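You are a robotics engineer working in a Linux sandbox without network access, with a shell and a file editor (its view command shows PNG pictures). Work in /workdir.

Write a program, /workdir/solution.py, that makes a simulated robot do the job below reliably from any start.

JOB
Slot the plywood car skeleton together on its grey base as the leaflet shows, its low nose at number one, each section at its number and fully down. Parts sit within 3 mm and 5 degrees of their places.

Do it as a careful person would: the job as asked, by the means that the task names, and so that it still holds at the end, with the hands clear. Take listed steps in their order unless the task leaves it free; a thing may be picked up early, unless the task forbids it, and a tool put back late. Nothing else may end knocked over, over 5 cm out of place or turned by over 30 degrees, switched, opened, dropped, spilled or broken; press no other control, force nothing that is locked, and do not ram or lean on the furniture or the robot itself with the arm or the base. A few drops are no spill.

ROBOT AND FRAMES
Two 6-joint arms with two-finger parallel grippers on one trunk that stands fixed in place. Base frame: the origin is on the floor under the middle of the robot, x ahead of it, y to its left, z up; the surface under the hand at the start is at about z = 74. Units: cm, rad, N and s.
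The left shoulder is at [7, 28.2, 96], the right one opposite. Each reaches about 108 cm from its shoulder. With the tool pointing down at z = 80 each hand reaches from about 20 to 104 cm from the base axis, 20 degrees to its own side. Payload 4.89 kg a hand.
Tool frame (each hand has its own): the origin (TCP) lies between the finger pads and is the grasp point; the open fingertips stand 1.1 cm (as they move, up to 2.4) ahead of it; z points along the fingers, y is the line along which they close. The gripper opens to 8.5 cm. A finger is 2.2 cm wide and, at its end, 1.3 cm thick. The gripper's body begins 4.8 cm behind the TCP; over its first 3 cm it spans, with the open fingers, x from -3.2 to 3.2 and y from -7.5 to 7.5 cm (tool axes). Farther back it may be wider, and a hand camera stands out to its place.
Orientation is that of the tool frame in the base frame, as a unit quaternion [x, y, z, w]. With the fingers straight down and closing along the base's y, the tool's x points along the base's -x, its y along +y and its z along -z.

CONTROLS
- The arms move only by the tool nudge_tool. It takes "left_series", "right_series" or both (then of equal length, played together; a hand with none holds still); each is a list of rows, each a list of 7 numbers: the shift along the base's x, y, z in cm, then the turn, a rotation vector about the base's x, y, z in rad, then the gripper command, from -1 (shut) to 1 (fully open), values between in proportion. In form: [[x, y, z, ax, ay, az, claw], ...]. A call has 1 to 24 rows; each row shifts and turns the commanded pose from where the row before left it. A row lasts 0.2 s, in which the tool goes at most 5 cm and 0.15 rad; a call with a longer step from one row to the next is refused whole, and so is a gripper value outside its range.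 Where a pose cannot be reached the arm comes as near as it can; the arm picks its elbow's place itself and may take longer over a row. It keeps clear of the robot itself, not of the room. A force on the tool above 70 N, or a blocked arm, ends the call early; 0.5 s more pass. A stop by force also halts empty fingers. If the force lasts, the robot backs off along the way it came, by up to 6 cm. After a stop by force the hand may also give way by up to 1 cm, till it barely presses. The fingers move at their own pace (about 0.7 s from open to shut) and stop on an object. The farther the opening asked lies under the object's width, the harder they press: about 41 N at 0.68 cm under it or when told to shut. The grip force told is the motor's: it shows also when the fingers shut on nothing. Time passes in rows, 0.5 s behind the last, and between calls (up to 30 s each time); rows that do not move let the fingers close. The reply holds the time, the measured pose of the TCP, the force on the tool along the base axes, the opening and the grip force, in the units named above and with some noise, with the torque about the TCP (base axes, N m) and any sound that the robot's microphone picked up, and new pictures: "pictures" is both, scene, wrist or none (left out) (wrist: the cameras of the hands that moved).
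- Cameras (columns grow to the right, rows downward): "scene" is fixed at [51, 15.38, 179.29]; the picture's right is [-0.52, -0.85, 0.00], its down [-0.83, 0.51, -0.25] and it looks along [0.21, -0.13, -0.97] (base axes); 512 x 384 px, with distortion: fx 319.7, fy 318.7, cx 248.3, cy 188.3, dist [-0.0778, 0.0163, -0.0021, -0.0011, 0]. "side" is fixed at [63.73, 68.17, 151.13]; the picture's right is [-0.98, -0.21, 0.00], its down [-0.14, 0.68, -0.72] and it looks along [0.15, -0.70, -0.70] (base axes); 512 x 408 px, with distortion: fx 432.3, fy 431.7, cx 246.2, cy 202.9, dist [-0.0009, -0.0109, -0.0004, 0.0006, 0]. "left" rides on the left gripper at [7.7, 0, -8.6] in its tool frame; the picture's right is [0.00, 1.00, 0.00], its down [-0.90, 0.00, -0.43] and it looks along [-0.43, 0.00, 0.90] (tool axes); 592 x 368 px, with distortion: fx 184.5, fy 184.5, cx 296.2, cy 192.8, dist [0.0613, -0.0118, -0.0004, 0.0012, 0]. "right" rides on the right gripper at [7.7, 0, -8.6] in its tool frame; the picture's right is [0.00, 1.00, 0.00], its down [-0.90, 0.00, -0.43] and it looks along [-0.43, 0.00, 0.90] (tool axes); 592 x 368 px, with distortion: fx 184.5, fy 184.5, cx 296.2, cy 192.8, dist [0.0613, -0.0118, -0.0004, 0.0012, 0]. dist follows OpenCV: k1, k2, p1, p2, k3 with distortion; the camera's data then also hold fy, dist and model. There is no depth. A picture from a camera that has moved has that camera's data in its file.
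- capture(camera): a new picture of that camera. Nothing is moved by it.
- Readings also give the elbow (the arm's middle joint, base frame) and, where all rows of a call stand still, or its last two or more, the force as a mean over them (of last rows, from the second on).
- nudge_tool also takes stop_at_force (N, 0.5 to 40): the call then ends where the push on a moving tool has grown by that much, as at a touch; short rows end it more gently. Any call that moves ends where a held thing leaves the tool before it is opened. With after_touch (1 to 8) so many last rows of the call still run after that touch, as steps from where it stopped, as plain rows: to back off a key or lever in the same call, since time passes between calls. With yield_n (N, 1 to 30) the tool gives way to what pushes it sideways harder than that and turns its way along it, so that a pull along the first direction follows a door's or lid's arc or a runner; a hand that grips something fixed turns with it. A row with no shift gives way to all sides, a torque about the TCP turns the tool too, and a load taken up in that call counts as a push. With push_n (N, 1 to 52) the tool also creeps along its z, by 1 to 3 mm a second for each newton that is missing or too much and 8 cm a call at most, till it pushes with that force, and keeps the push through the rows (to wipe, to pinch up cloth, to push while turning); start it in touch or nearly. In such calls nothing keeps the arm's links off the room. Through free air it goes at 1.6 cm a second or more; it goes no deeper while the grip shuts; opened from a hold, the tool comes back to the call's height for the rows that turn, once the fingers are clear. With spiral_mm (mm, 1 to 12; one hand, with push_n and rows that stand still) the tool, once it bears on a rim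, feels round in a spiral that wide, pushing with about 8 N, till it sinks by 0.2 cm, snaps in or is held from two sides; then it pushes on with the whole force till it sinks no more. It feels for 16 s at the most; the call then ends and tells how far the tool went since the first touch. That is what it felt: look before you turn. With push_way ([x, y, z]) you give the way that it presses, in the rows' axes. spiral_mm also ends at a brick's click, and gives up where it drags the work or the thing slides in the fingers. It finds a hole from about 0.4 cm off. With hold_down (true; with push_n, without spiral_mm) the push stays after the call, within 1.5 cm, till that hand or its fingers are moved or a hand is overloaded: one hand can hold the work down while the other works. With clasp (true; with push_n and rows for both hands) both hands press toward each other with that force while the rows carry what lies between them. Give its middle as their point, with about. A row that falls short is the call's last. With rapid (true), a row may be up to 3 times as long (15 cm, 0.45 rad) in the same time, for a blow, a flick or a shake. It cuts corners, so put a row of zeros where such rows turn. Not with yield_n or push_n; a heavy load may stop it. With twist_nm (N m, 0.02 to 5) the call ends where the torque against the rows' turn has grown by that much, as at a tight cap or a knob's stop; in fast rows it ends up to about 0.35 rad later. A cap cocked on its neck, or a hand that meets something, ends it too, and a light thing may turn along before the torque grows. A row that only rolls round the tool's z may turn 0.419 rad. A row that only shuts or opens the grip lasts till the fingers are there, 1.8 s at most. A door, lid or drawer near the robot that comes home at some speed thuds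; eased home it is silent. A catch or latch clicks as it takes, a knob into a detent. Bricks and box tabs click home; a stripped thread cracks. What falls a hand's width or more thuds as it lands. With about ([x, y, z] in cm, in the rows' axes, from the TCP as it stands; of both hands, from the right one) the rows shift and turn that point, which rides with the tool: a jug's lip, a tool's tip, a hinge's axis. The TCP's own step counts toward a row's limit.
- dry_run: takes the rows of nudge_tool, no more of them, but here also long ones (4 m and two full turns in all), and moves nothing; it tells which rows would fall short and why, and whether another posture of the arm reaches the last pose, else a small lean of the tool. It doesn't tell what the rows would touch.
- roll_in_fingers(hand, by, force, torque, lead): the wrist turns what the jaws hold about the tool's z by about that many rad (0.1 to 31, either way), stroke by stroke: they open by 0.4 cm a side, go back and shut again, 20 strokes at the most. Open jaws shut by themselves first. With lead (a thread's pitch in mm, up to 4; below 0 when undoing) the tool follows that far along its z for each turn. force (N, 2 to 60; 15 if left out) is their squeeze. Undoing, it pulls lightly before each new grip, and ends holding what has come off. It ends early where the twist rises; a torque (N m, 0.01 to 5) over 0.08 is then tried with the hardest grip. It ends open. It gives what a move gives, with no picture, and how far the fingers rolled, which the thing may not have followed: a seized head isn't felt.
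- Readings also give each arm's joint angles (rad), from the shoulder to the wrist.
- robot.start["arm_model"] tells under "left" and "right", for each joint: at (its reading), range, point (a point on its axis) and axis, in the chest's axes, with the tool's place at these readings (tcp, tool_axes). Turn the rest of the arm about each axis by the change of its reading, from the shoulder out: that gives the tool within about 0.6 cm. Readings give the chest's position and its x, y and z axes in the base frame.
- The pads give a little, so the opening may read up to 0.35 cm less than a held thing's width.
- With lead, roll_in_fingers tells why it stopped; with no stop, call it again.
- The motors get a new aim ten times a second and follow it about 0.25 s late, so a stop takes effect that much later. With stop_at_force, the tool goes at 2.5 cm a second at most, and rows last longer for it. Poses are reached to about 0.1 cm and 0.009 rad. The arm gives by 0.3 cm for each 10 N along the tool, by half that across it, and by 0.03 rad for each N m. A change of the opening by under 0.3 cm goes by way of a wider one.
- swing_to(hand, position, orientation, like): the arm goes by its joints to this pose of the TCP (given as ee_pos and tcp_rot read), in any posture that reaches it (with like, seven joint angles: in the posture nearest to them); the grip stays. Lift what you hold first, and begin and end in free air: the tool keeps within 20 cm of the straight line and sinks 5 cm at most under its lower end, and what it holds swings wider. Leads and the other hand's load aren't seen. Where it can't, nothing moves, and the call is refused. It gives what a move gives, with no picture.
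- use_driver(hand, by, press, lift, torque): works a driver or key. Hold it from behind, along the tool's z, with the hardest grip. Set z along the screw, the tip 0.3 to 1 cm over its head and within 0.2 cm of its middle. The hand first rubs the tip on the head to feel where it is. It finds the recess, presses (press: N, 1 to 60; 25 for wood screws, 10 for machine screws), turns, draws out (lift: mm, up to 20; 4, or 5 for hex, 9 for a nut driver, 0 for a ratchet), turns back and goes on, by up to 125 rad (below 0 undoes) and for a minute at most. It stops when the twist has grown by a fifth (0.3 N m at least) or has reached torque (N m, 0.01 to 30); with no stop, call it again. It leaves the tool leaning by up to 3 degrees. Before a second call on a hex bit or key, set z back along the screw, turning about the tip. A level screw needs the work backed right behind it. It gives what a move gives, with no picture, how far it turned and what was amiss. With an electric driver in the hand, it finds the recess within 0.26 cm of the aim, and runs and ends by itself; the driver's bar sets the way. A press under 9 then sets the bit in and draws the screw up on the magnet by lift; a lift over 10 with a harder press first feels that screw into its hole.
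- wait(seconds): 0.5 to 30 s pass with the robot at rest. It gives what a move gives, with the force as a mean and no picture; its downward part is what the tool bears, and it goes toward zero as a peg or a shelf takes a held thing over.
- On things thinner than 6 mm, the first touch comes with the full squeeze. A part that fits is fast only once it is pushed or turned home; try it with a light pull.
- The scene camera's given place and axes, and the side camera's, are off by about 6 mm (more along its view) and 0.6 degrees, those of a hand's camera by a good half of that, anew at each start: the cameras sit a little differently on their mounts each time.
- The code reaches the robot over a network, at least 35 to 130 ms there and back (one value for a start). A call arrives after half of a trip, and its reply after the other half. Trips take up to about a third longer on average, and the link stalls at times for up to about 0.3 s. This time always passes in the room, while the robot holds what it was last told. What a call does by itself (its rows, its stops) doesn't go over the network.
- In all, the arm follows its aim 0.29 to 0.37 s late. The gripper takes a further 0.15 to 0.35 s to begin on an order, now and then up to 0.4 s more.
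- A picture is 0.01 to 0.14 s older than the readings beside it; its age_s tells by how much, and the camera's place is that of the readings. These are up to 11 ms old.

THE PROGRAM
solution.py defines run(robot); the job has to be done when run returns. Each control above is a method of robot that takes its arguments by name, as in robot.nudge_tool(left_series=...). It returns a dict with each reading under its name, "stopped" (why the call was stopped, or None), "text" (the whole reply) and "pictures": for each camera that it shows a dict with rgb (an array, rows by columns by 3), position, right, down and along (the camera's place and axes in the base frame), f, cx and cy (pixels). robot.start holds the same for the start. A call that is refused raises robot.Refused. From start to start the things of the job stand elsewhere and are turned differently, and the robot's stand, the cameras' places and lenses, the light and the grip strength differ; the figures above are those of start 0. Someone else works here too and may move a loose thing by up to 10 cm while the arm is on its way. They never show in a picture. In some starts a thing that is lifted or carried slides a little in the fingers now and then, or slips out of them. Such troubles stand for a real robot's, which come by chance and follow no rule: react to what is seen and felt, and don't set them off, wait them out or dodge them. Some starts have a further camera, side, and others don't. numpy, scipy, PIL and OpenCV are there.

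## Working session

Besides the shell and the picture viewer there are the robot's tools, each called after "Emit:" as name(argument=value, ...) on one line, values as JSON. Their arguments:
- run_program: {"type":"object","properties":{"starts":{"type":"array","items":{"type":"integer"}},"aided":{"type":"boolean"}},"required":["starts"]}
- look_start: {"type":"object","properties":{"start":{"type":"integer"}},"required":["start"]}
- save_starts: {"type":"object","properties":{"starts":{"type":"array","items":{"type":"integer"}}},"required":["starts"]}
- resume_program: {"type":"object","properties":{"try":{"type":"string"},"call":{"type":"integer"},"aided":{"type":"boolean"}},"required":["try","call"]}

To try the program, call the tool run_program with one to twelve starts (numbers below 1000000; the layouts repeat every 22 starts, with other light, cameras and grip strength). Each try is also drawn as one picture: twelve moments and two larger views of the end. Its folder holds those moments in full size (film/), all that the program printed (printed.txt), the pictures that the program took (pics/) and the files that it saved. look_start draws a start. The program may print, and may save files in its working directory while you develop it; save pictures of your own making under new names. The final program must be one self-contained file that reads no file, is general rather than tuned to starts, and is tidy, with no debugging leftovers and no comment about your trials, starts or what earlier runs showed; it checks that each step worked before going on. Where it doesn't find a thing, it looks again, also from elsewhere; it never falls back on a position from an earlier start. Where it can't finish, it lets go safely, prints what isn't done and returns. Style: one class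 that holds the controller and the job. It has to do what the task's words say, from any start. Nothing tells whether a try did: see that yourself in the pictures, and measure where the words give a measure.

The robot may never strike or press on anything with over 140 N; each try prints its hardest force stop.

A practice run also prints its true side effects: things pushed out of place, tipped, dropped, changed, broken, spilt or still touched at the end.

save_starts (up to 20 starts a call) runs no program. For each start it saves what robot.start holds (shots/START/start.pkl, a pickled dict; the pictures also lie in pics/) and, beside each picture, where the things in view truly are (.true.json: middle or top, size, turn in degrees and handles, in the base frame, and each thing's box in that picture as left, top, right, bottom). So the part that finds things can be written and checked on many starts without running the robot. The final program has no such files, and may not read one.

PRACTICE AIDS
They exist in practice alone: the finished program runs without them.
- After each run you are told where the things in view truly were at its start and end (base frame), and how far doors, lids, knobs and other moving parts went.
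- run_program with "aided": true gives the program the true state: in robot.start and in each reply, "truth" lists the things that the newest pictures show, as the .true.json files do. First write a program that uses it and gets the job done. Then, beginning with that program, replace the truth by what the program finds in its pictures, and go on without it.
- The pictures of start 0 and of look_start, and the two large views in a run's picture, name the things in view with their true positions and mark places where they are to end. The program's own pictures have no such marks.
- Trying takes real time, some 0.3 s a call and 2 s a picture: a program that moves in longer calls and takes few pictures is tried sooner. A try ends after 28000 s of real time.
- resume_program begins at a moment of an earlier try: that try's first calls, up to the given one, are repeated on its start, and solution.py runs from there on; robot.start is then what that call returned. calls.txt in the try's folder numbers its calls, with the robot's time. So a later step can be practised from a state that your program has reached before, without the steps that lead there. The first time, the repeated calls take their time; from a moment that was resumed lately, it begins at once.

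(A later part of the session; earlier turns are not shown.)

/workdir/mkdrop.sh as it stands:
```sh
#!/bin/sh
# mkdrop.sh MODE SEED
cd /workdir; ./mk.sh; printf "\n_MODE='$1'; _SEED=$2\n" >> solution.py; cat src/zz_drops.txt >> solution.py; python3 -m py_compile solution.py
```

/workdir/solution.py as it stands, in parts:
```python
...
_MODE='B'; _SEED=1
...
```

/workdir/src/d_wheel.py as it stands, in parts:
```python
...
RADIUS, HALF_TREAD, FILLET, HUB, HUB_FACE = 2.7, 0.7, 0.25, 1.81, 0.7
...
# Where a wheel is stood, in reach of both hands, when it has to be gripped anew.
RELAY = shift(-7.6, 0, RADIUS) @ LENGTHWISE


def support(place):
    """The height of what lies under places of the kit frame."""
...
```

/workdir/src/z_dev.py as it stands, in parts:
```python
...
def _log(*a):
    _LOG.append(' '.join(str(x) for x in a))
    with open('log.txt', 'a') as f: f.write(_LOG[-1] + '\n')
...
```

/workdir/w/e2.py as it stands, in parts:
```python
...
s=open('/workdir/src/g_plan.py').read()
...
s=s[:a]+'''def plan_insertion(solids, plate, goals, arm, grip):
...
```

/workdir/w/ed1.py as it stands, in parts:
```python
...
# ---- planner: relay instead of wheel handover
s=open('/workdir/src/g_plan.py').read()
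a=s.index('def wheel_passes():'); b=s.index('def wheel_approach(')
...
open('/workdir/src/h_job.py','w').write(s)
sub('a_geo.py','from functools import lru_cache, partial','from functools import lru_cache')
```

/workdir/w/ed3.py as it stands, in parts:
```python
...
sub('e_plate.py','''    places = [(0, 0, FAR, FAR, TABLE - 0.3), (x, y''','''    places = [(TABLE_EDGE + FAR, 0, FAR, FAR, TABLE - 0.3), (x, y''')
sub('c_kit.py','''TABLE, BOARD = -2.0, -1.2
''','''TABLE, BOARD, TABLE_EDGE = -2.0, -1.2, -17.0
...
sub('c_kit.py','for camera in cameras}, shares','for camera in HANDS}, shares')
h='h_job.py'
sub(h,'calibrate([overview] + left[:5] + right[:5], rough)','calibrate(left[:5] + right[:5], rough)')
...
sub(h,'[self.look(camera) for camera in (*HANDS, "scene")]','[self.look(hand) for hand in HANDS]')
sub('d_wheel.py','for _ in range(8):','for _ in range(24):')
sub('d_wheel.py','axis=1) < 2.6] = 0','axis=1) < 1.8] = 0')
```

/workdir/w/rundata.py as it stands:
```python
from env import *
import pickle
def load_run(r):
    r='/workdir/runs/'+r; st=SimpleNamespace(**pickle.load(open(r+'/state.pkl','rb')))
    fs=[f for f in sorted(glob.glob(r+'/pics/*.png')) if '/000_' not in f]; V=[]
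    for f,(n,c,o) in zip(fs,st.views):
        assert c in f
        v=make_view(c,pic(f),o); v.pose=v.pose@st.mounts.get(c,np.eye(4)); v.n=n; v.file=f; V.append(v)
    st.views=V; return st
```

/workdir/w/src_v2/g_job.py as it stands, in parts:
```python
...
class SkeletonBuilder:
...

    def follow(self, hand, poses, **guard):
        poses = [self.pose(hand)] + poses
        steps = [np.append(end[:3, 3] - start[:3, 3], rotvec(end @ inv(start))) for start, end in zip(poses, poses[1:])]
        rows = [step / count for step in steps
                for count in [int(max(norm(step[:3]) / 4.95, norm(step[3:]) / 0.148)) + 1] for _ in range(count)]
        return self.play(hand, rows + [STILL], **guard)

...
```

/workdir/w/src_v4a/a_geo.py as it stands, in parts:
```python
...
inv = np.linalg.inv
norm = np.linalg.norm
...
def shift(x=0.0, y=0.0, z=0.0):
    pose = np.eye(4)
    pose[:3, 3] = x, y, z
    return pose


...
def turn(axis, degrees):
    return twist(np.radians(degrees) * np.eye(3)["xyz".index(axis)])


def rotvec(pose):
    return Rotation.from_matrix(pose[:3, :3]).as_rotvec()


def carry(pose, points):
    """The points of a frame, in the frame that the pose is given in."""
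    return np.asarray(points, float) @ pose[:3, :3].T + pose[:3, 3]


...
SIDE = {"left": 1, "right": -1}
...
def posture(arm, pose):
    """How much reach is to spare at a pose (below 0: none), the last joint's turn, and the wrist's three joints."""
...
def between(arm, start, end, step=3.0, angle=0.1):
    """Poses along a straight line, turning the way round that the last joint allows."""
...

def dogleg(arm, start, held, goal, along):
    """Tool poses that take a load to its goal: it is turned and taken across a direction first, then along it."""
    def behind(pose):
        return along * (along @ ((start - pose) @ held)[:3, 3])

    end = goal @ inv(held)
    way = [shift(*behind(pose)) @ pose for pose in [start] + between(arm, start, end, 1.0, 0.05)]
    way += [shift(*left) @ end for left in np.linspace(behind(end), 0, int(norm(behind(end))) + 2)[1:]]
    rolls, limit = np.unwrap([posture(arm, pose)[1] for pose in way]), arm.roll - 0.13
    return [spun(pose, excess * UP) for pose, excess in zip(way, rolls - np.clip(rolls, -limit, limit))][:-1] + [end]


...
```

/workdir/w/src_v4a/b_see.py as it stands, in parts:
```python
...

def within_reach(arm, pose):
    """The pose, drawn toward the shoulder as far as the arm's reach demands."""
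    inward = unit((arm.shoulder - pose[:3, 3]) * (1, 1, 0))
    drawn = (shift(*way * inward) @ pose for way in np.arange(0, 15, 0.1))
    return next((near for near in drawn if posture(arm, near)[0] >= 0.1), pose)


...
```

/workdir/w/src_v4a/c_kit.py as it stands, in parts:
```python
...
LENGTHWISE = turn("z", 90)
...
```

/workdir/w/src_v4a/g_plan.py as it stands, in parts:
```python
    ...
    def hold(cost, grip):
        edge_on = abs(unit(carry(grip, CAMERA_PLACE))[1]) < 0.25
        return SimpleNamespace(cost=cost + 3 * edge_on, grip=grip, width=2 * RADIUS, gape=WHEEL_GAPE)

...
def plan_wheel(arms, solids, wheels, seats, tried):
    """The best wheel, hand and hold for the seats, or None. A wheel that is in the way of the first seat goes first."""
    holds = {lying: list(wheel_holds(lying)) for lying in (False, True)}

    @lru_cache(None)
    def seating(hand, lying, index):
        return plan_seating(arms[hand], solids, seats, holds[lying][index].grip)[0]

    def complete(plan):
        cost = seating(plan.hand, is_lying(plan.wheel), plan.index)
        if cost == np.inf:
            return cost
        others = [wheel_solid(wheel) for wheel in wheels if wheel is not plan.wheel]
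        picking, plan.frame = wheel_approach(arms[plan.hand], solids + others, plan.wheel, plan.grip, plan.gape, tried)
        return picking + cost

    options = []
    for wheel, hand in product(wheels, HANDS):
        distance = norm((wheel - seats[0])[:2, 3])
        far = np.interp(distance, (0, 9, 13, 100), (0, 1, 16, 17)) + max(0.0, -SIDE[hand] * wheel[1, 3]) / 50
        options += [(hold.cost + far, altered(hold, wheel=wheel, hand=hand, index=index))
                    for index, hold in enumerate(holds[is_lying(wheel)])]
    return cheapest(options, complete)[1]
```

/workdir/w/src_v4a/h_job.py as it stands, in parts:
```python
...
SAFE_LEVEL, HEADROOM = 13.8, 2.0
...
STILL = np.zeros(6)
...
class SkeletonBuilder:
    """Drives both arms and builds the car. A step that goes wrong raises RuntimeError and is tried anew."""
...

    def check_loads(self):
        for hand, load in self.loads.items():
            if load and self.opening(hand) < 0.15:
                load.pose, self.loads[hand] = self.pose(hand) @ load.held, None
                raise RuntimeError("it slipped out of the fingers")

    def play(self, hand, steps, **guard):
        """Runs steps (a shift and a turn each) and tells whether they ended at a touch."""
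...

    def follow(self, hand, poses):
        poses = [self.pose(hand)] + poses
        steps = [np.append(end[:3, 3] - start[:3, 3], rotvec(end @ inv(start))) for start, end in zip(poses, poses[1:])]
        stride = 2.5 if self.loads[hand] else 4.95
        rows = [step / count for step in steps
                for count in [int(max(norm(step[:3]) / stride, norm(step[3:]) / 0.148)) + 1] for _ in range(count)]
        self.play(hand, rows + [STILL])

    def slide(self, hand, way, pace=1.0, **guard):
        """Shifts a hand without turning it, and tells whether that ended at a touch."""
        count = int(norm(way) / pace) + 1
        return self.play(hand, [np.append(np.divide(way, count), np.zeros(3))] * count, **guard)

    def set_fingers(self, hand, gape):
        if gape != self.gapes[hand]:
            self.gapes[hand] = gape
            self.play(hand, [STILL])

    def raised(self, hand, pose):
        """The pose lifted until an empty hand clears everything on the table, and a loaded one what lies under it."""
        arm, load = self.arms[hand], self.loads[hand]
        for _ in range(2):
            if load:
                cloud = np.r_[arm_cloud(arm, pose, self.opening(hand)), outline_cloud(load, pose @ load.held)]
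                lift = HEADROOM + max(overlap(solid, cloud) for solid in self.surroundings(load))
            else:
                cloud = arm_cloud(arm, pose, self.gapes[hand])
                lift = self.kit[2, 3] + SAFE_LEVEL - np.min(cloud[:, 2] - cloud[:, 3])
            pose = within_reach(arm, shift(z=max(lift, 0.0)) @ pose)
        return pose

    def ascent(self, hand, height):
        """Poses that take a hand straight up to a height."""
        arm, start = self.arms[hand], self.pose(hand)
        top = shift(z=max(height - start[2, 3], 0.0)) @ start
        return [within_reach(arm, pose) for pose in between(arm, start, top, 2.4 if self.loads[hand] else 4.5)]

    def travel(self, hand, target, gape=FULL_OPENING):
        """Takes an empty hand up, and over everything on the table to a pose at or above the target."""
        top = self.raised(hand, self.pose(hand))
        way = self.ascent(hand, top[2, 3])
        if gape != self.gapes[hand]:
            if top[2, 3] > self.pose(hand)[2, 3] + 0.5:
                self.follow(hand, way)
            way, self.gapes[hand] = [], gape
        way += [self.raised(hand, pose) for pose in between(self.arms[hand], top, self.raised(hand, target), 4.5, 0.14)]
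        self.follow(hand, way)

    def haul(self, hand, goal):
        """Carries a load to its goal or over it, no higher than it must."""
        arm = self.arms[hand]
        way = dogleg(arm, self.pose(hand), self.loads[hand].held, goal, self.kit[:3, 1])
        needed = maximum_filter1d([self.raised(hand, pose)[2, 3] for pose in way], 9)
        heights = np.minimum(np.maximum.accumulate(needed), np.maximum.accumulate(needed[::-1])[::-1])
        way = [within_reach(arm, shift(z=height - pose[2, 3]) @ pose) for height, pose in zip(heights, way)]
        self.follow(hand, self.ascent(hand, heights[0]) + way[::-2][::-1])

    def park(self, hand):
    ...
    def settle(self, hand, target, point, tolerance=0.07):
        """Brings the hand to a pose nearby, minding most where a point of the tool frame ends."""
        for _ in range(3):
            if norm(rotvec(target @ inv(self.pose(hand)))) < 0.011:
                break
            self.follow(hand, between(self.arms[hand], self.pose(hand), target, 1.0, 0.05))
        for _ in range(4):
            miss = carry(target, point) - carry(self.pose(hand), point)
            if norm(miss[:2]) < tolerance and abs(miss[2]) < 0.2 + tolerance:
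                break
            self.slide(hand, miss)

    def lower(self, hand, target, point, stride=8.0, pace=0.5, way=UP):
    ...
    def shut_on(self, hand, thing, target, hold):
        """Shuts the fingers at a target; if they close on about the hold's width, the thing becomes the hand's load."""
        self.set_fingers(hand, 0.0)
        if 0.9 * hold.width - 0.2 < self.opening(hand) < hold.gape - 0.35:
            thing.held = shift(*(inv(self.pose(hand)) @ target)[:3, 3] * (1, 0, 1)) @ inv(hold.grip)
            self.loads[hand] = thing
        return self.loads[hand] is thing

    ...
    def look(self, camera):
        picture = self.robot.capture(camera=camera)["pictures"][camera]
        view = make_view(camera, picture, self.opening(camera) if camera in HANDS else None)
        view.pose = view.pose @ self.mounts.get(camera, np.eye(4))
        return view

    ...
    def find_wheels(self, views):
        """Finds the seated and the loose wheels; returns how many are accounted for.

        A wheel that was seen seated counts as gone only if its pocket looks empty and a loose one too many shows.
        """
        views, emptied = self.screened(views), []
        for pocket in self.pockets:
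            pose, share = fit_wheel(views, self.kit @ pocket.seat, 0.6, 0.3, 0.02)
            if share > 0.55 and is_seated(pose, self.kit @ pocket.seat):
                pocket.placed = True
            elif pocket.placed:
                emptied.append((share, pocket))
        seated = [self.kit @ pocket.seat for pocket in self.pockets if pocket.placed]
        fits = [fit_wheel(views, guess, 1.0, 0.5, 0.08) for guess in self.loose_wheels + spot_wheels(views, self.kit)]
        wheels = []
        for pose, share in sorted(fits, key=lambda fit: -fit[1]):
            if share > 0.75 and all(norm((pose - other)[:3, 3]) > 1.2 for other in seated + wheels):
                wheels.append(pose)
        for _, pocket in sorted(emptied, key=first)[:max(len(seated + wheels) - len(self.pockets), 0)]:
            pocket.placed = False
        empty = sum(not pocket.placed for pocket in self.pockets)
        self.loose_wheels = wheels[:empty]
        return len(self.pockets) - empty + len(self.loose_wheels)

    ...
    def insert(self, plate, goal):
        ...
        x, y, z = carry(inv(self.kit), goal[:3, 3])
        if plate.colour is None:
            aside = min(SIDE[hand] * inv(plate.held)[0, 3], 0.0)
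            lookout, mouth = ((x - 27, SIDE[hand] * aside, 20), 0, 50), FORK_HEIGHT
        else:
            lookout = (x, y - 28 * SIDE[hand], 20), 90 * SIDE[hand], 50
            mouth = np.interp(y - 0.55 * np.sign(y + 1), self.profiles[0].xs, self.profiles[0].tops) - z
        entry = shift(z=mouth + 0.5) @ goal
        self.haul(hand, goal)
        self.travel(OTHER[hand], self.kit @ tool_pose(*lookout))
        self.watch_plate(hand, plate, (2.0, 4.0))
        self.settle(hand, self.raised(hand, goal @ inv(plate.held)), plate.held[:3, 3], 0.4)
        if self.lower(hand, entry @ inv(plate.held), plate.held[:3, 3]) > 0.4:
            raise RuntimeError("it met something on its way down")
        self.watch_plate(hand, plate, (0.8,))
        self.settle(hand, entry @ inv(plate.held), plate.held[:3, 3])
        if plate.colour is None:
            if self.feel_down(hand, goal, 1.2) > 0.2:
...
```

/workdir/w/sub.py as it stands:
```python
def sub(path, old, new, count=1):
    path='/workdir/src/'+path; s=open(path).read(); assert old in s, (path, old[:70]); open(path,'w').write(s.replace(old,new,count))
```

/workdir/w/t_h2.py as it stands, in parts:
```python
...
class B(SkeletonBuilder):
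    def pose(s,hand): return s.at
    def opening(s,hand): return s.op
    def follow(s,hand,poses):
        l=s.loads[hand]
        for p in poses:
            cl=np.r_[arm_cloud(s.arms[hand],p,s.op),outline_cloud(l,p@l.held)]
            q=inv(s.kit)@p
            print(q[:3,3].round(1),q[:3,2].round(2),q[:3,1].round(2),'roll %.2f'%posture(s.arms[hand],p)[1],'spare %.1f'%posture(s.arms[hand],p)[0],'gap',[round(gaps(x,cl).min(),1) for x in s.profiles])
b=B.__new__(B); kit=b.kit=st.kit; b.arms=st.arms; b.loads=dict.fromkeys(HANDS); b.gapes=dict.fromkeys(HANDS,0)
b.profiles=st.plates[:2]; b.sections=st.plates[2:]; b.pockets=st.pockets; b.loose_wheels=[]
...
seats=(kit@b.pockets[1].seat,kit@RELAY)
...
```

View /workdir/runs/026_start9/film.png

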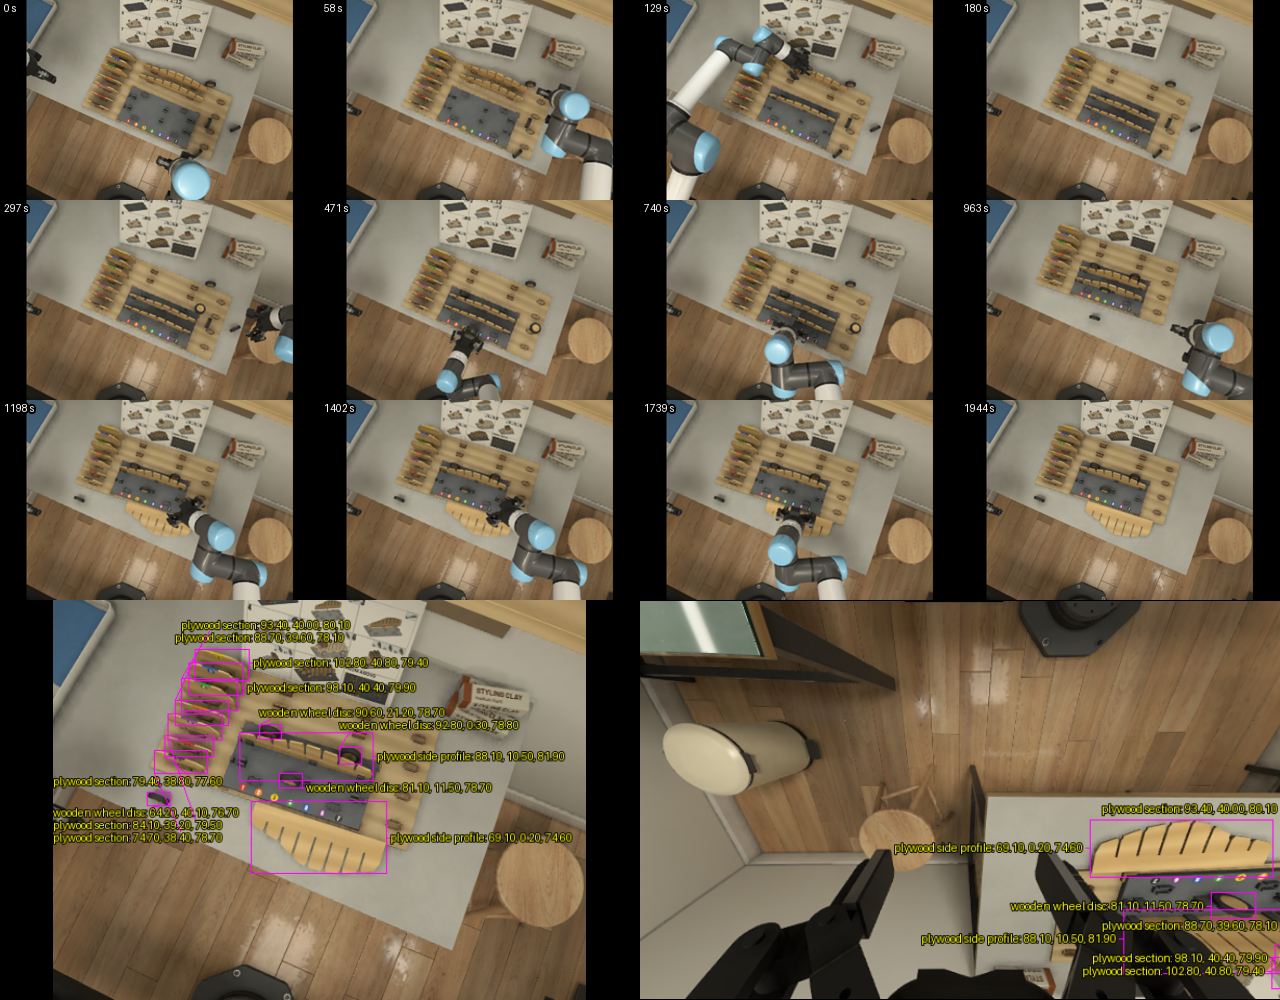

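```bash
cd /workdir/w && sed -i 's/kit=b.kit=st.kit;/kit=b.kit=shift(72.4,.13,76);/' t_h2.py && sed -i "s/\[round(gaps(x,cl).min(),1) for/[float(round(gaps(x,cl).min(),1)) for/" t_h2.py && python3 t_h2.py
```

```text
[72.4   0.13 76.  ]
5 right
[-8.   0.   6.5] [ 0.34 -0.   -0.94] [-0. -1. -0.] roll -2.67 spare 10.4 gap [4.1, 2.6]
[-8.   0.   6.5] [ 0.34 -0.   -0.94] [-0. -1. -0.] roll -2.67 spare 10.4 gap [4.1, 2.6]
[-7.6  0.   6.5] [ 0.32 -0.   -0.95] [-0.08 -1.   -0.03] roll -2.60 spare 13.5 gap [3.6, 2.3]
[-7.2  0.   6.5] [ 0.31  0.   -0.95] [-0.15 -0.99 -0.05] roll -2.52 spare 16.7 gap [3.5, 2.2]
[-6.7  0.   8.8] [ 0.29  0.   -0.96] [-0.23 -0.97 -0.07] roll -2.44 spare 19.8 gap [4.9, 2.2]
[-6.3  0.  14.5] [ 0.27  0.   -0.96] [-0.31 -0.95 -0.09] roll -2.36 spare 22.6 gap [7.4, 1.8]
[-5.9  0.  14.7] [ 0.26  0.   -0.97] [-0.38 -0.92 -0.1 ] roll -2.28 spare 21.9 gap [6.7, 1.8]
[-5.5  0.  14.8] [ 0.24  0.   -0.97] [-0.46 -0.88 -0.11] roll -2.20 spare 21.2 gap [6.2, 1.8]
[-5.1  0.  15.2] [ 0.22  0.   -0.98] [-0.53 -0.84 -0.12] roll -2.13 spare 20.4 gap [5.6, 1.7]
[-4.7 -0.  15.3] [ 0.2   0.   -0.98] [-0.59 -0.79 -0.12] roll -2.05 spare 19.7 gap [5.0, 1.7]
[-4.3 -0.  16.5] [ 0.18  0.   -0.98] [-0.66 -0.74 -0.12] roll -1.97 spare 18.6 gap [4.4, 1.7]
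[-3.9 -0.  16.5] [ 0.17  0.   -0.99] [-0.72 -0.69 -0.12] roll -1.89 spare 17.9 gap [3.9, 1.7]
[-3.5 -0.  17.2] [ 0.15  0.   -0.99] [-0.77 -0.62 -0.12] roll -1.82 spare 17.0 gap [3.7, 1.7]
[-3.1 -0.  17.2] [ 0.13  0.   -0.99] [-0.82 -0.56 -0.11] roll -1.74 spare 16.3 gap [3.5, 1.7]
[-2.7 -0.  17.2] [ 0.11  0.   -0.99] [-0.87 -0.49 -0.1 ] roll -1.66 spare 15.6 gap [3.4, 1.7]
[-2.2 -0.  17.2] [ 0.1  0.  -1. ] [-0.91 -0.42 -0.09] roll -1.58 spare 14.8 gap [3.2, 1.7]
[-1.8 -0.  17.2] [ 0.08  0.   -1.  ] [-0.94 -0.34 -0.07] roll -1.51 spare 14.1 gap [3.2, 1.7]
[-1.4 -0.  17.2] [ 0.06  0.   -1.  ] [-0.96 -0.26 -0.06] roll -1.43 spare 13.4 gap [3.0, 1.7]
[-1.  -0.  17.2] [ 0.04  0.   -1.  ] [-0.98 -0.18 -0.04] roll -1.35 spare 12.6 gap [2.9, 1.7]
[-0.6 -0.  17.2] [ 0.02  0.   -1.  ] [-0.99 -0.1  -0.02] roll -1.27 spare 11.9 gap [2.8, 1.8]
[-0.2 -0.  17.2] [ 0.  0. -1.] [-1.   -0.02 -0.  ] roll -1.20 spare 11.2 gap [2.7, 1.8]
[ 0.2 -0.  17.2] [-0.01  0.   -1.  ] [-1.    0.06  0.01] roll -1.12 spare 10.4 gap [2.2, 2.0]
[ 0.6 -0.  17.2] [-0.03  0.   -1.  ] [-0.99  0.14  0.03] roll -1.04 spare 9.7 gap [1.9, 2.1]
[ 1.  -0.  17.2] [-0.05  0.   -1.  ] [-0.97  0.22  0.05] roll -0.96 spare 8.9 gap [1.9, 2.1]
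[ 1.4 -0.  17.2] [-0.07  0.   -1.  ] [-0.95  0.3   0.06] roll -0.89 spare 8.2 gap [1.8, 2.2]
[ 1.8 -0.  17.2] [-0.09  0.   -1.  ] [-0.92  0.38  0.08] roll -0.81 spare 7.4 gap [1.8, 2.4]
[ 2.3 -0.  17.2] [-0.1   0.   -0.99] [-0.89  0.45  0.09] roll -0.73 spare 6.7 gap [1.7, 2.9]
[ 2.7 -0.  17.2] [-0.12  0.   -0.99] [-0.85  0.52  0.1 ] roll -0.65 spare 5.9 gap [1.7, 3.3]
[ 3.1 -0.  17.3] [-0.14  0.   -0.99] [-0.8   0.59  0.11] roll -0.58 spare 5.1 gap [1.7, 3.3]
[ 3.5 -0.  17.3] [-0.16  0.   -0.99] [-0.75  0.65  0.12] roll -0.50 spare 4.4 gap [1.7, 3.5]
[ 3.9 -0.  17.3] [-0.18  0.   -0.98] [-0.69  0.71  0.12] roll -0.42 spare 3.6 gap [1.7, 3.7]
[ 4.3  0.  17.3] [-0.19  0.   -0.98] [-0.63  0.77  0.12] roll -0.35 spare 2.8 gap [1.7, 3.8]
[ 4.7  0.  17.3] [-0.21  0.   -0.98] [-0.56  0.82  0.12] roll -0.27 spare 2.1 gap [1.7, 3.9]
[ 5.1  0.  17.3] [-0.23  0.   -0.97] [-0.49  0.86  0.12] roll -0.19 spare 1.3 gap [1.7, 4.1]
[ 5.5  0.  17.3] [-0.25  0.   -0.97] [-0.42  0.9   0.11] roll -0.11 spare 0.5 gap [1.7, 4.4]
[ 5.8 -0.1 16.5] [-0.26  0.   -0.96] [-0.35  0.93  0.09] roll -0.04 spare 0.2 gap [1.4, 4.8]
[ 5.8 -0.3 15.3] [-0.28  0.   -0.96] [-0.27  0.96  0.08] roll 0.04 spare 0.1 gap [1.1, 5.1]
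[ 5.5 -0.7 15.3] [-0.3   0.   -0.95] [-0.19  0.98  0.06] roll 0.11 spare 0.1 gap [0.8, 5.1]
[ 5.3 -1.1 15.3] [-0.32  0.   -0.95] [-0.12  0.99  0.04] roll 0.19 spare 0.1 gap [0.6, 5.0]
[ 5.  -1.5 15.3] [-0.33  0.   -0.94] [-0.04  1.    0.01] roll 0.26 spare 0.1 gap [0.4, 4.9]
[ 5.2 -2.4 15.1] [-0.34  0.   -0.94] [ 0.  1. -0.] roll 0.29 spare 0.1 gap [0.7, 5.3]
[ 5.9 -3.8 15.1] [-0.34  0.   -0.94] [ 0.  1. -0.] roll 0.28 spare 0.1 gap [1.2, 6.0]
[ 7.8 -4.8  6.5] [-0.34  0.   -0.94] [ 0.  1. -0.] roll 0.26 spare 0.6 gap [1.9, 3.4]
[ 7.8 -6.7  6.5] [-0.34  0.   -0.94] [ 0.  1. -0.] roll 0.24 spare 1.4 gap [1.9, 3.5]
[ 7.8 -8.6  6.5] [-0.34  0.   -0.94] [ 0.  1. -0.] roll 0.22 spare 2.1 gap [1.9, 3.7]
[  7.8 -10.5   6.5] [-0.34  0.   -0.94] [ 0.  1. -0.] roll 0.20 spare 2.8 gap [1.9, 4.1]
```

```bash
cd /workdir/w && cat > short.py <<'E'
import re,sys,glob,numpy as np
for f in sorted(glob.glob('/workdir/runs/%s_*/log.txt'%sys.argv[1])):
    last={}; worst=[]
    for l in open(f):
        if 'fit_base' in l or 'find_base' in l: last={}
        m=re.match(r'#(\d+) t\d+ ([LR]) n(\d+) d\[(.*?)\].*?-> \[(.*?)\]',l)
        if not m: continue
        d=np.array(m[4].split(),float); p=np.array(m[5].split(),float)
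        if m[2] in last and 'stopped' not in l and int(m[1])>37:
            e=abs(np.linalg.norm(p-last[m[2]])-np.linalg.norm(d))
            if e>0.6: worst.append((int(m[1]),round(float(e),1)))
        last[m[2]]=p
    print(f.split('/')[3],worst[:14])
E
python3 short.py 025; python3 short.py 026; grep -h -o "joints allow.*" ../runs/02[56]*/printed.txt | head -3; for r in 026_start19 026_start2; do grep -n "^!! \|DROP" ../runs/$r/log.txt | cut -c1-140 | head -14; done
```

```text
025_start49 []
025_start50 []
025_start51 []
025_start52 [(138, 0.8), (213, 0.6), (330, 0.6)]
025_start53 []
025_start54 []
025_start55 []
025_start56 []
025_start57 [(44, 1.5)]
025_start58 [(45, 0.6)]
025_start59 []
025_start60 [(198, 0.6)]
026_start0 [(44, 1.1), (237, 0.7)]
026_start1 [(157, 0.7), (224, 0.8)]
026_start11 [(44, 0.8), (253, 0.7)]
026_start14 [(45, 0.7)]
026_start17 []
026_start19 [(45, 0.7), (124, 1.6), (159, 3.7), (160, 0.8), (162, 1.2), (354, 1.9), (378, 1.9), (402, 1.8), (426, 1.9), (450, 1.8), (474, 1.6), (498, 1.8), (522, 1.7), (546, 1.9)]
026_start2 [(114, 11.4), (173, 0.7)]
026_start3 [(45, 1.2), (124, 1.2), (125, 0.9), (159, 0.8)]
026_start4 [(283, 0.6)]
026_start5 [(119, 1.2)]
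026_start7 [(44, 0.9), (124, 1.4), (125, 2.6), (225, 0.8), (232, 0.8), (238, 0.7)]
026_start9 [(44, 1.0), (170, 0.7)]
202:   DROP the far front wheel 1 51
207:!! place_wheel RuntimeError('it slipped out of the fingers')
272:!! place_wheel RuntimeError('it met something on its way down')
277:!! place_wheel RuntimeError('it met something on its way down')
503:!! place_plate RuntimeError('it does not sit in its place')
679:!! find_plate RuntimeError('it was not found')
760:!! find_plate RuntimeError('it was not found')
838:!! find_plate RuntimeError('it was not found')
917:!! find_plate RuntimeError('it was not found')
997:!! find_plate RuntimeError('it was not found')
1078:!! find_plate RuntimeError('it was not found')
1158:!! find_plate RuntimeError('it was not found')
1238:!! find_plate RuntimeError('it was not found')
1314:!! find_plate RuntimeError('it was not found')
195:   DROP the far front wheel 45 87
200:!! place_wheel RuntimeError('it slipped out of the fingers')
312:   DROP the far rear wheel 16 43
315:!! place_wheel RuntimeError('it slipped out of the fingers')
414:   DROP the near front wheel 14 52
417:!! place_wheel RuntimeError('it slipped out of the fingers')
499:!! place_wheel RuntimeError('no wheel was found within reach')
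555:!! place_wheel RuntimeError('no wheel was found within reach')
610:!! place_wheel RuntimeError('no wheel was found within reach')
665:!! place_wheel RuntimeError('no wheel was found within reach')
721:!! place_wheel RuntimeError('no wheel was found within reach')
774:!! place_wheel RuntimeError('no wheel was found within reach')
```

```bash
cd /workdir/w && cp -r ../src src_v4b && cat sub.py && cat > e1.py <<'E'
from sub import sub
sub('a_geo.py','arm.roll - 0.13','arm.roll - 0.2')
sub('a_geo.py','''    drawn = (shift(*way * inward) @ pose for way in np.arange(0, 15, 0.1))
    return next((near for near in drawn if posture(arm, near)[0] >= 0.1), pose)''','''    drawn = (shift(*way * inward) @ pose for way in np.arange(0, 30, 0.1))
    return next((near for near in drawn if norm(posture(arm, near)[2][-1]) <= arm.length - 0.1), pose)''') if 'def within_reach' in open('../src/a_geo.py').read() else sub('b_see.py','''    drawn = (shift(*way * inward) @ pose for way in np.arange(0, 15, 0.1))
    return next((near for near in drawn if posture(arm, near)[0] >= 0.1), pose)''','''    drawn = (shift(*way * inward) @ pose for way in np.arange(0, 30, 0.1))
    return next((near for near in drawn if norm(posture(arm, near)[2][-1]) <= arm.length - 0.1), pose)''')
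H='h_job.py'
sub(H,'''    def check_loads(self):
        for hand, load in self.loads.items():
            if load and self.opening(hand) < 0.15:''','''    def shut_on_nothing(self, hand):
        return self.opening(hand) < self.gapes[hand] + 0.15

    def check_loads(self):
        for hand, load in self.loads.items():
            if load and self.shut_on_nothing(hand):''')
sub(H,'''    def follow(self, hand, poses):
        poses = [self.pose(hand)] + poses
        steps = [np.append(end[:3, 3] - start[:3, 3], rotvec(end @ inv(start))) for start, end in zip(poses, poses[1:])]
        stride = 2.5 if self.loads[hand] else 4.95
        rows = [step / count for step in steps
                for count in [int(max(norm(step[:3]) / stride, norm(step[3:]) / 0.148)) + 1] for _ in range(count)]
        self.play(hand, rows + [STILL])
''','''    def follow(self, hand, poses, **guard):
        """Takes a hand through poses, and tells whether that ended at a touch."""
        return any(self.play(hand, steps_through([self.pose(hand)] + poses[start:start + 22]) + [STILL], **guard)
                   for start in range(0, len(poses), 22))
''')
sub('a_geo.py','''def dogleg(''','''def steps_through(poses):
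    """Steps (a shift and a turn each) that lead from pose to pose, each short enough for a row."""
    steps = []
    for start, end in zip(poses, poses[1:]):
        step = np.append(end[:3, 3] - start[:3, 3], rotvec(end @ inv(start)))
        count = int(max(norm(step[:3]) / 4.95, norm(step[3:]) / 0.148)) + 1
        steps += [step / count] * count
    return steps


def climb(arm, pose, start, end):
    """Poses over or under a pose that lead from one height to another, as straight as the arm's reach allows."""
    heights = np.linspace(end, start, int(abs(end - start) / 2.5) + 1, endpoint=False)[::-1]
    return [within_reach(arm, shift(z=height - pose[2, 3]) @ pose) for height in heights]


def dogleg(''')
sub(H,'''    def raised(self, hand, pose):''','''    def raised(self, hand, pose, headroom=HEADROOM):''')
sub(H,'''lift = HEADROOM + max(''','''lift = headroom + max(''')
sub(H,'''    def ascent(self, hand, height):
        """Poses that take a hand straight up to a height."""
        arm, start = self.arms[hand], self.pose(hand)
        top = shift(z=max(height - start[2, 3], 0.0)) @ start
        return [within_reach(arm, pose) for pose in between(arm, start, top, 2.4 if self.loads[hand] else 4.5)]

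''','')
sub(H,'''        top = self.raised(hand, self.pose(hand))
        way = self.ascent(hand, top[2, 3])
        if gape != self.gapes[hand]:
            if top[2, 3] > self.pose(hand)[2, 3] + 0.5:
                self.follow(hand, way)
            way, self.gapes[hand] = [], gape
        way += [self.raised(hand, pose) for pose in between(self.arms[hand], top, self.raised(hand, target), 4.5, 0.14)]
''','''        arm, start = self.arms[hand], self.pose(hand)
        top = self.raised(hand, start)
        way = climb(arm, start, start[2, 3], top[2, 3])
        if gape != self.gapes[hand]:
            if top[2, 3] > start[2, 3] + 0.5:
                self.follow(hand, way)
            way, self.gapes[hand] = [], gape
        way += [self.raised(hand, pose) for pose in between(arm, top, self.raised(hand, target), 4.5, 0.14)]
''')
sub(H,'''        """Carries a load to its goal or over it, no higher than it must."""
        arm = self.arms[hand]
        way = dogleg(arm, self.pose(hand), self.loads[hand].held, goal, self.kit[:3, 1])
        needed = maximum_filter1d([self.raised(hand, pose)[2, 3] for pose in way], 9)
        heights = np.minimum(np.maximum.accumulate(needed), np.maximum.accumulate(needed[::-1])[::-1])
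        way = [within_reach(arm, shift(z=height - pose[2, 3]) @ pose) for height, pose in zip(heights, way)]
        self.follow(hand, self.ascent(hand, heights[0]) + way[::-2][::-1])
''','''        """Carries a load gently to its goal or over it, no higher than it must; after a touch it goes on higher up."""
        for headroom in (HEADROOM, HEADROOM + 5):
            arm, start = self.arms[hand], self.pose(hand)
            course = [start] + dogleg(arm, start, self.loads[hand].held, goal, self.kit[:3, 1])[::-2][::-1]
            needed = maximum_filter1d([self.raised(hand, pose, headroom)[2, 3] for pose in course], 5)
            heights = np.minimum(np.maximum.accumulate(needed), np.maximum.accumulate(needed[::-1])[::-1])
            way = [step for leg in zip(course, [start[2, 3], *heights], heights) for step in climb(arm, *leg)]
            if not self.follow(hand, way, stop_at_force=5):
                return
        raise RuntimeError("it met something on its way")
''')
sub(H,'''            if norm(miss[:2]) < tolerance and abs(miss[2]) < 0.2 + tolerance:
                break
            self.slide(hand, miss)
''','''            if norm(miss[:2]) < tolerance and abs(miss[2]) < 0.2 + tolerance or self.slide(hand, miss, stop_at_force=5):
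                break
''')
sub(H,'''        self.set_fingers(hand, 0.0)
        if 0.9 * hold.width - 0.2 < self.opening(hand) < hold.gape - 0.35:''','''        self.set_fingers(hand, max(0.9 * hold.width - 0.5, 0.0))
        if not self.shut_on_nothing(hand) and self.opening(hand) < hold.gape - 0.35:''')
sub(H,'''                wheels.append(pose)
''','''                wheels.append(pose @ turn("y", np.degrees(np.arctan2(pose[2, 0], pose[2, 2]))))
''')
sub(H,'''        self.haul(hand, goal)
        self.settle(hand, self.raised(hand, goal @ inv(wheel.held)), wheel.held[:3, 3], 0.3)''','''        here = self.pose(hand) @ wheel.held
        beside = carry(inv(self.kit), here[:3, 3])[1] - CROSSING_Y
        if beside > 0 and (abs(goal[0, 3] - here[0, 3]) > 4 or norm(rotvec(goal @ inv(here))) > 0.4):
            self.haul(hand, shift(*-beside * self.kit[:3, 1]) @ here)
        self.haul(hand, goal)
        self.settle(hand, self.raised(hand, goal @ inv(wheel.held)), wheel.held[:3, 3], 0.3)''')
sub('d_wheel.py' if 'RELAY = ' in open('../src/d_wheel.py').read() else 'c_kit.py','''RELAY = shift(-7.6, 0, RADIUS) @ LENGTHWISE
''','''RELAY = shift(-7.6, 0, RADIUS) @ LENGTHWISE
# Wheels are turned and taken from one side of the car to the other behind its tail.
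CROSSING_Y = -23.0
''')
sub('g_plan.py','''        far = np.interp(distance, (0, 9, 13, 100), (0, 1, 16, 17)) + max(0.0, -SIDE[hand] * wheel[1, 3]) / 50
''','''        stretch = norm((seats[0][0, 3], wheel[1, 3]) - arms[hand].shoulder[:2])
        far = np.interp(distance, (0, 9, 13, 100), (0, 1, 16, 17)) + stretch / 100 + 0.6 * max(0.0, stretch - 90)
''')
E
python3 e1.py; cat > ../src/zz_drops.txt <<'E'

# ---- dev: practise recovery by opening the fingers on the way
_DROP = {}; _RNG = [None]; _INHAUL = [False]
_haul = SkeletonBuilder.haul; _follow = SkeletonBuilder.follow
def _haul_drop(b, hand, goal):
    name = getattr(b.loads[hand], 'name', None) or [p.name for p in b.pockets if not p.placed][0]
    _INHAUL[0] = name if _DROP.get(name, 0) > 0 else False
    try: _haul(b, hand, goal)
    finally: _INHAUL[0] = False
def _follow_drop(b, hand, poses, **guard):
    if not _INHAUL[0]: return _follow(b, hand, poses, **guard)
    name = _INHAUL[0]; _DROP[name] -= 1
    steps = steps_through([b.pose(hand)] + poses + [poses[-1]] * 3)
    k = _RNG[0].integers(0, len(steps) - 2)
    g = min((b.opening(hand) + 0.6) / 4.25 - 1, 1); c = float(b.gapes[hand] / 4.25 - 1)
    rows = [list(map(float, st)) + [c if i < k else float(g)] for i, st in enumerate(steps[:k + 2])]
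    _log('   DROP', name, k, len(steps))
    for f in range(0, len(rows), 24): b.readings = b.robot.nudge_tool(**{hand + '_series': rows[f:f + 24]}, **guard)
    b.readings = b.robot.wait(seconds=1.0)
    b.play(hand, [STILL] * 6)
    return _follow(b, hand, poses[k + 2:], **guard)
SkeletonBuilder.haul = _haul_drop; SkeletonBuilder.follow = _follow_drop
_unf = SkeletonBuilder.unfinished; _bld = SkeletonBuilder.build
def _build(b):
    rng = _RNG[0] = np.random.default_rng(int(abs(b.readings['left_ee_pos'][0]) * 1000) + _SEED)
    _DROP.clear(); keep = {'A': 2, 'B': 6, 'C': 13}[_MODE[-1]]
    for m, stage in zip('ABC', (b.profiles, b.pockets, b.sections)):
        for p in stage: _DROP[p.name] = int(m in _MODE)
    names = [p.name for p in (b.profiles + b.pockets + b.sections)[:keep]]
    SkeletonBuilder.unfinished = lambda s: [x for x in _unf(s) if x[1].name in names and (len(x[1].setbacks) < 6 or x[0] is s.profiles)]
    _bld(b); b.look('scene')
SkeletonBuilder.build = _build
E
cd ..; ./mk.sh final; cd w; cat env.py; sed -i 's/def follow(s,hand,poses):/def follow(s,hand,poses,**g):/' t_h1.py t_h2.py; python3 t_h1.py | cut -c1-260
```

```text
def sub(path, old, new, count=1):
    path='/workdir/src/'+path; s=open(path).read(); assert old in s, (path, old[:70]); open(path,'w').write(s.replace(old,new,count))
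1760 solution.py
import sys,glob,time; sys.path.insert(0,'/workdir/w')
from data import *
for _f in sorted(glob.glob('/workdir/src/[a-y]_*.py')): exec(compile(open(_f).read(),_f,'exec'))
np.set_printoptions(precision=3,suppress=True,linewidth=170)
def mv(k):
    c=k['cam']; return make_view(c,k['pic'],k['hands'][c][1] if c in HANDS else None)
from data import run
a left 0.9 1.0s
    8 15,-1,3.4 12,-1,3.4 9,-1,4.6 5,-1,4.6 4,-1,4.6
b left 2.5 0.9s
    14 21,-1,3.4 19,-1,3.4 15,-1,3.4 11,-1,3.4 7,-1,4.8 3,-1,4.8 -1,-1,4.8 -2,-1,4.6
wheel right 27 [ 0. -0. -1.]
    48 19,-35,0.8 18,-35,0.8 17,-35,0.8 16,-35,0.8 15,-35,0.8 14,-35,0.8 13,-35,0.8 12,-35,0.8 11,-35,0.8 10,-35,0.8 9,-35,0.8 8,-35,0.8 7,-35,0.8 7,-31,0.8 7,-27,0.8 7,-23,1.7 7,-19,1.7 7,-15,2.8 7,-11,3.1 7,-7,3.4 7,-3,3.4 7,1,3.4 7,5,3.4 7,9,2.9 7,10,2.8
wheel right 5 [-0.3  0.  -0.9]
    42 22,-26,1.6 21,-26,1.6 20,-26,1.6 20,-26,1.6 19,-26,1.6 18,-26,1.6 17,-26,1.6 16,-26,1.6 15,-26,1.6 14,-26,1.6 13,-26,1.6 12,-26,1.6 11,-26,1.6 11,-26,1.6 10,-26,1.6 9,-26,1.6 8,-26,1.6 7,-24,1.6 7,-20,1.7 7,-16,2.8 7,-12,2.8 7,-10,2.8
wheel right 9 [-0.  0. -1.]
    59 -6,-23,1.6 -6,-23,1.6 -6,-23,1.6 -6,-23,1.6 -6,-23,1.6 -6,-23,1.6 -6,-23,1.6 -6,-23,1.6 -6,-23,1.6 -6,-23,1.6 -6,-23,1.6 -6,-23,1.6 -6,-23,1.6 -6,-23,1.6 -6,-23,1.6 -6,-23,1.6 -6,-23,2.0 -6,-23,2.0 -5,-23,2.1 -5,-23,2.2 -5,-23,3.1 -5,-21,4.7 -5,-17,4.8 
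wheel right 13 [ 0.6 -0.  -0.8]
    42 4,-36,1.5 3,-36,1.3 3,-36,0.9 2,-36,0.6 1,-36,0.3 1,-36,0.1 0,-36,-0.1 -1,-36,-0.2 -1,-36,-0.2 -2,-36,-0.3 -3,-36,-0.3 -3,-36,-0.2 -4,-36,-0.1 -5,-36,-0.1 -5,-36,0.3 -5,-32,1.6 -5,-28,1.6 -5,-24,1.6 -5,-20,1.7 -5,-16,2.8 -5,-12,2.8 -5,-10,2.8
section 1 left 0.0 1.0s
    28 -2,29,2.9 -2,29,4.2 -2,29,4.2 -1,29,8.1 -1,29,10.3 -1,29,10.3 -0,29,10.3 0,29,10.3 0,29,10.3 1,29,10.3 1,26,10.3 1,22,10.3 1,18,8.5 1,15,8.5 1,13,8.5
section 2 left 0.0 1.0s
    30 7,29,3.2 7,29,3.2 6,29,7.4 6,29,10.3 5,29,10.3 4,29,10.3 3,29,10.3 3,29,10.3 2,29,10.3 1,29,10.3 1,26,10.3 1,22,10.3 1,18,9.6 1,14,9.6 1,10,9.6 1,8,9.6
section 3 left 0.0 0.8s
    33 21,29,2.4 21,29,6.7 21,29,11.0 18,29,11.1 16,29,11.4 13,29,11.4 10,29,11.4 8,29,11.4 5,29,11.4 3,29,11.4 1,28,11.4 1,24,11.4 1,20,11.4 1,16,11.4 1,12,11.4 1,8,12.1 1,4,12.1 1,4,12.1
section 4 left 0.0 0.9s
    35 12,29,2.4 11,29,2.4 10,29,2.4 8,29,4.8 8,29,9.6 7,29,10.3 6,29,10.3 4,29,10.3 3,29,10.3 2,29,10.3 1,27,10.3 1,23,10.3 1,19,10.3 1,15,10.3 1,12,10.3 1,8,12.5 1,4,13.3 1,-0,13.3 1,-0,13.3
section 5 left 0.4 1.0s
    40 16,29,2.4 15,29,2.4 14,29,2.4 12,29,2.4 10,29,2.4 9,29,6.3 9,29,10.2 8,29,10.3 6,29,10.3 4,29,10.3 3,29,10.3 1,29,10.3 1,25,10.3 1,21,10.3 1,17,10.3 1,13,10.3 1,9,11.3 1,6,12.9 1,2,13.8 1,-2,13.8 1,-4,13.8
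section 6 left 0.4 1.6s
    41 2,29,2.4 2,29,2.4 2,29,2.4 2,29,2.4 2,29,2.4 2,29,2.4 2,29,2.4 1,29,2.4 1,29,2.4 1,29,2.4 1,29,2.4 1,25,2.4 1,21,4.3 1,19,7.7 1,15,8.8 1,11,10.2 1,7,12.5 1,3,13.8 1,-1,13.8 1,-4,13.8 1,-8,13.5 1,-8,13.5
section 7 left 3.5 7.1s
    51 -7,29,2.8 -7,29,2.7 -6,29,2.2 -5,29,1.7 -5,30,2.1 -4,30,1.9 -3,30,1.8 -3,30,1.7 -2,30,2.4 -2,30,2.5 -1,29,2.7 -1,29,3.0 -0,29,3.5 0,30,4.0 1,31,4.6 1,29,4.9 1,24,4.9 1,20,7.6 1,16,8.8 1,11,10.3 1,7,12.4 1,3,13.8 1,-1,13.8 1,-5,13.8 1,-9,13.5 1,-13,12.7 
0.2416534423828125
a left 1.3 0.9s
    8 15,-1,3.4 12,-1,3.4 9,-1,4.6 5,-1,4.6 4,-1,4.6
b left 2.9 0.8s
    14 21,-1,3.4 19,-1,3.4 15,-1,3.4 11,-1,3.4 7,-1,5.0 3,-1,5.0 -1,-1,5.0 -2,-1,4.6
wheel left 9 [ 0. -0. -1.]
    38 -6,-23,1.6 -5,-23,1.6 -3,-23,1.6 -2,-23,1.6 -1,-23,1.6 1,-23,1.9 2,-23,2.5 3,-23,3.7 4,-22,4.6 4,-21,6.0 4,-20,7.3 6,-18,7.3 7,-15,5.2 7,-11,3.4 7,-7,3.4 7,-3,3.4 7,1,3.4 7,5,3.4 7,9,2.9 7,10,2.8
wheel right 27 [-0.   0.2 -1. ]
    48 19,-35,0.8 18,-35,0.8 18,-35,0.9 17,-35,0.9 16,-35,0.9 16,-35,0.9 15,-35,0.9 14,-35,0.9 14,-35,0.9 13,-35,0.9 12,-35,0.9 12,-35,0.8 11,-35,0.8 10,-35,0.8 10,-35,0.8 9,-35,0.8 8,-35,0.8 8,-35,0.8 7,-32,0.8 7,-28,0.8 7,-24,1.1 7,-20,1.7 7,-16,2.8 7,-12,2.
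wheel right 13 [ 0.6 -0.  -0.8]
    52 4,-36,1.5 3,-36,1.2 2,-36,0.8 2,-36,0.5 1,-36,0.3 1,-36,0.1 -0,-36,-0.1 -1,-36,-0.2 -1,-36,-0.2 -2,-36,-0.3 -3,-36,-0.3 -3,-36,-0.2 -4,-36,-0.1 -5,-36,-0.0 -5,-35,0.5 -5,-31,1.6 -5,-27,1.6 -5,-23,1.7 -5,-19,1.7 -5,-15,2.8 -5,-11,2.8 -5,-7,2.8 -5,-3,2.8 
wheel right 21 [ 0.5 -0.  -0.9]
    26 22,-26,1.6 20,-26,1.6 17,-26,1.6 13,-26,1.6 10,-26,1.6 7,-26,1.6 3,-26,1.6 -0,-26,1.6 -4,-26,1.6 -5,-24,1.6 -5,-20,1.7 -5,-16,2.8 -5,-12,2.8 -5,-10,2.8
section 1 left 0.0 0.9s
    28 -2,29,2.9 -2,29,4.2 -2,29,4.2 -1,29,8.1 -1,29,10.3 -1,29,10.3 -0,29,10.3 0,29,10.3 0,29,10.3 1,29,10.3 1,26,10.3 1,22,10.3 1,18,8.5 1,15,8.5 1,13,8.5
section 2 left 0.0 0.9s
    30 7,29,3.2 7,29,3.2 6,29,7.4 6,29,10.3 5,29,10.3 4,29,10.3 3,29,10.3 3,29,10.3 2,29,10.3 1,29,10.3 1,26,10.3 1,22,10.3 1,18,9.6 1,14,9.6 1,10,9.6 1,8,9.6
section 3 left 9.4 1.7s
    33 20,29,2.4 19,29,6.7 18,29,11.1 18,29,11.1 16,29,11.4 13,29,11.4 10,29,11.4 8,29,11.4 5,29,11.4 3,29,11.4 1,28,11.4 1,24,11.4 1,20,11.4 1,16,11.4 1,12,11.4 1,8,12.1 1,4,12.1 1,4,12.1
section 4 left 0.0 0.8s
    35 12,29,2.4 11,29,2.4 10,29,2.4 8,29,4.8 8,29,9.6 7,29,10.3 6,29,10.3 4,29,10.3 3,29,10.3 2,29,10.3 1,27,10.3 1,23,10.3 1,19,10.3 1,15,10.3 1,12,10.3 1,8,12.5 1,4,13.3 1,-0,13.3 1,-0,13.3
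section 5 left 0.4 1.0s
    40 16,29,2.4 15,29,2.4 14,29,2.4 12,29,2.4 10,29,2.4 9,29,6.3 9,29,10.2 8,29,10.3 6,29,10.3 4,29,10.3 3,29,10.3 1,29,10.3 1,25,10.3 1,21,10.3 1,17,10.3 1,13,10.3 1,9,11.3 1,6,12.9 1,2,13.8 1,-2,13.8 1,-4,13.8
section 6 left 0.4 1.4s
    41 2,29,2.4 2,29,2.4 2,29,2.4 2,29,2.4 2,29,2.4 2,29,2.4 2,29,2.4 1,29,2.4 1,29,2.4 1,29,2.4 1,29,2.4 1,25,2.4 1,21,6.1 1,19,8.4 1,15,9.4 1,11,10.5 1,7,12.5 1,3,13.8 1,-1,13.8 1,-4,13.8 1,-8,13.5 1,-8,13.5
section 7 left 3.5 5.7s
    52 -7,29,2.8 -7,29,2.7 -6,29,2.2 -5,29,1.7 -5,30,2.1 -4,30,1.9 -3,30,1.8 -3,30,1.7 -2,30,2.4 -2,30,2.5 -1,29,2.7 -1,30,3.0 -0,30,3.5 -0,31,4.0 0,31,4.6 0,30,4.9 1,25,4.9 1,21,6.2 1,19,8.4 1,15,9.3 1,10,11.3 1,6,13.0 1,2,13.8 1,-3,13.8 1,-7,13.5 1,-11,12.7 
0.22090744972229004
```

```bash
cd /workdir && sed -i 's/0.6 \* max(0.0, stretch - 90)/0.6 * max(0.0, stretch - 85)/' src/g_plan.py && ./mkdrop.sh B 7
```

```text
1857 solution.py
```

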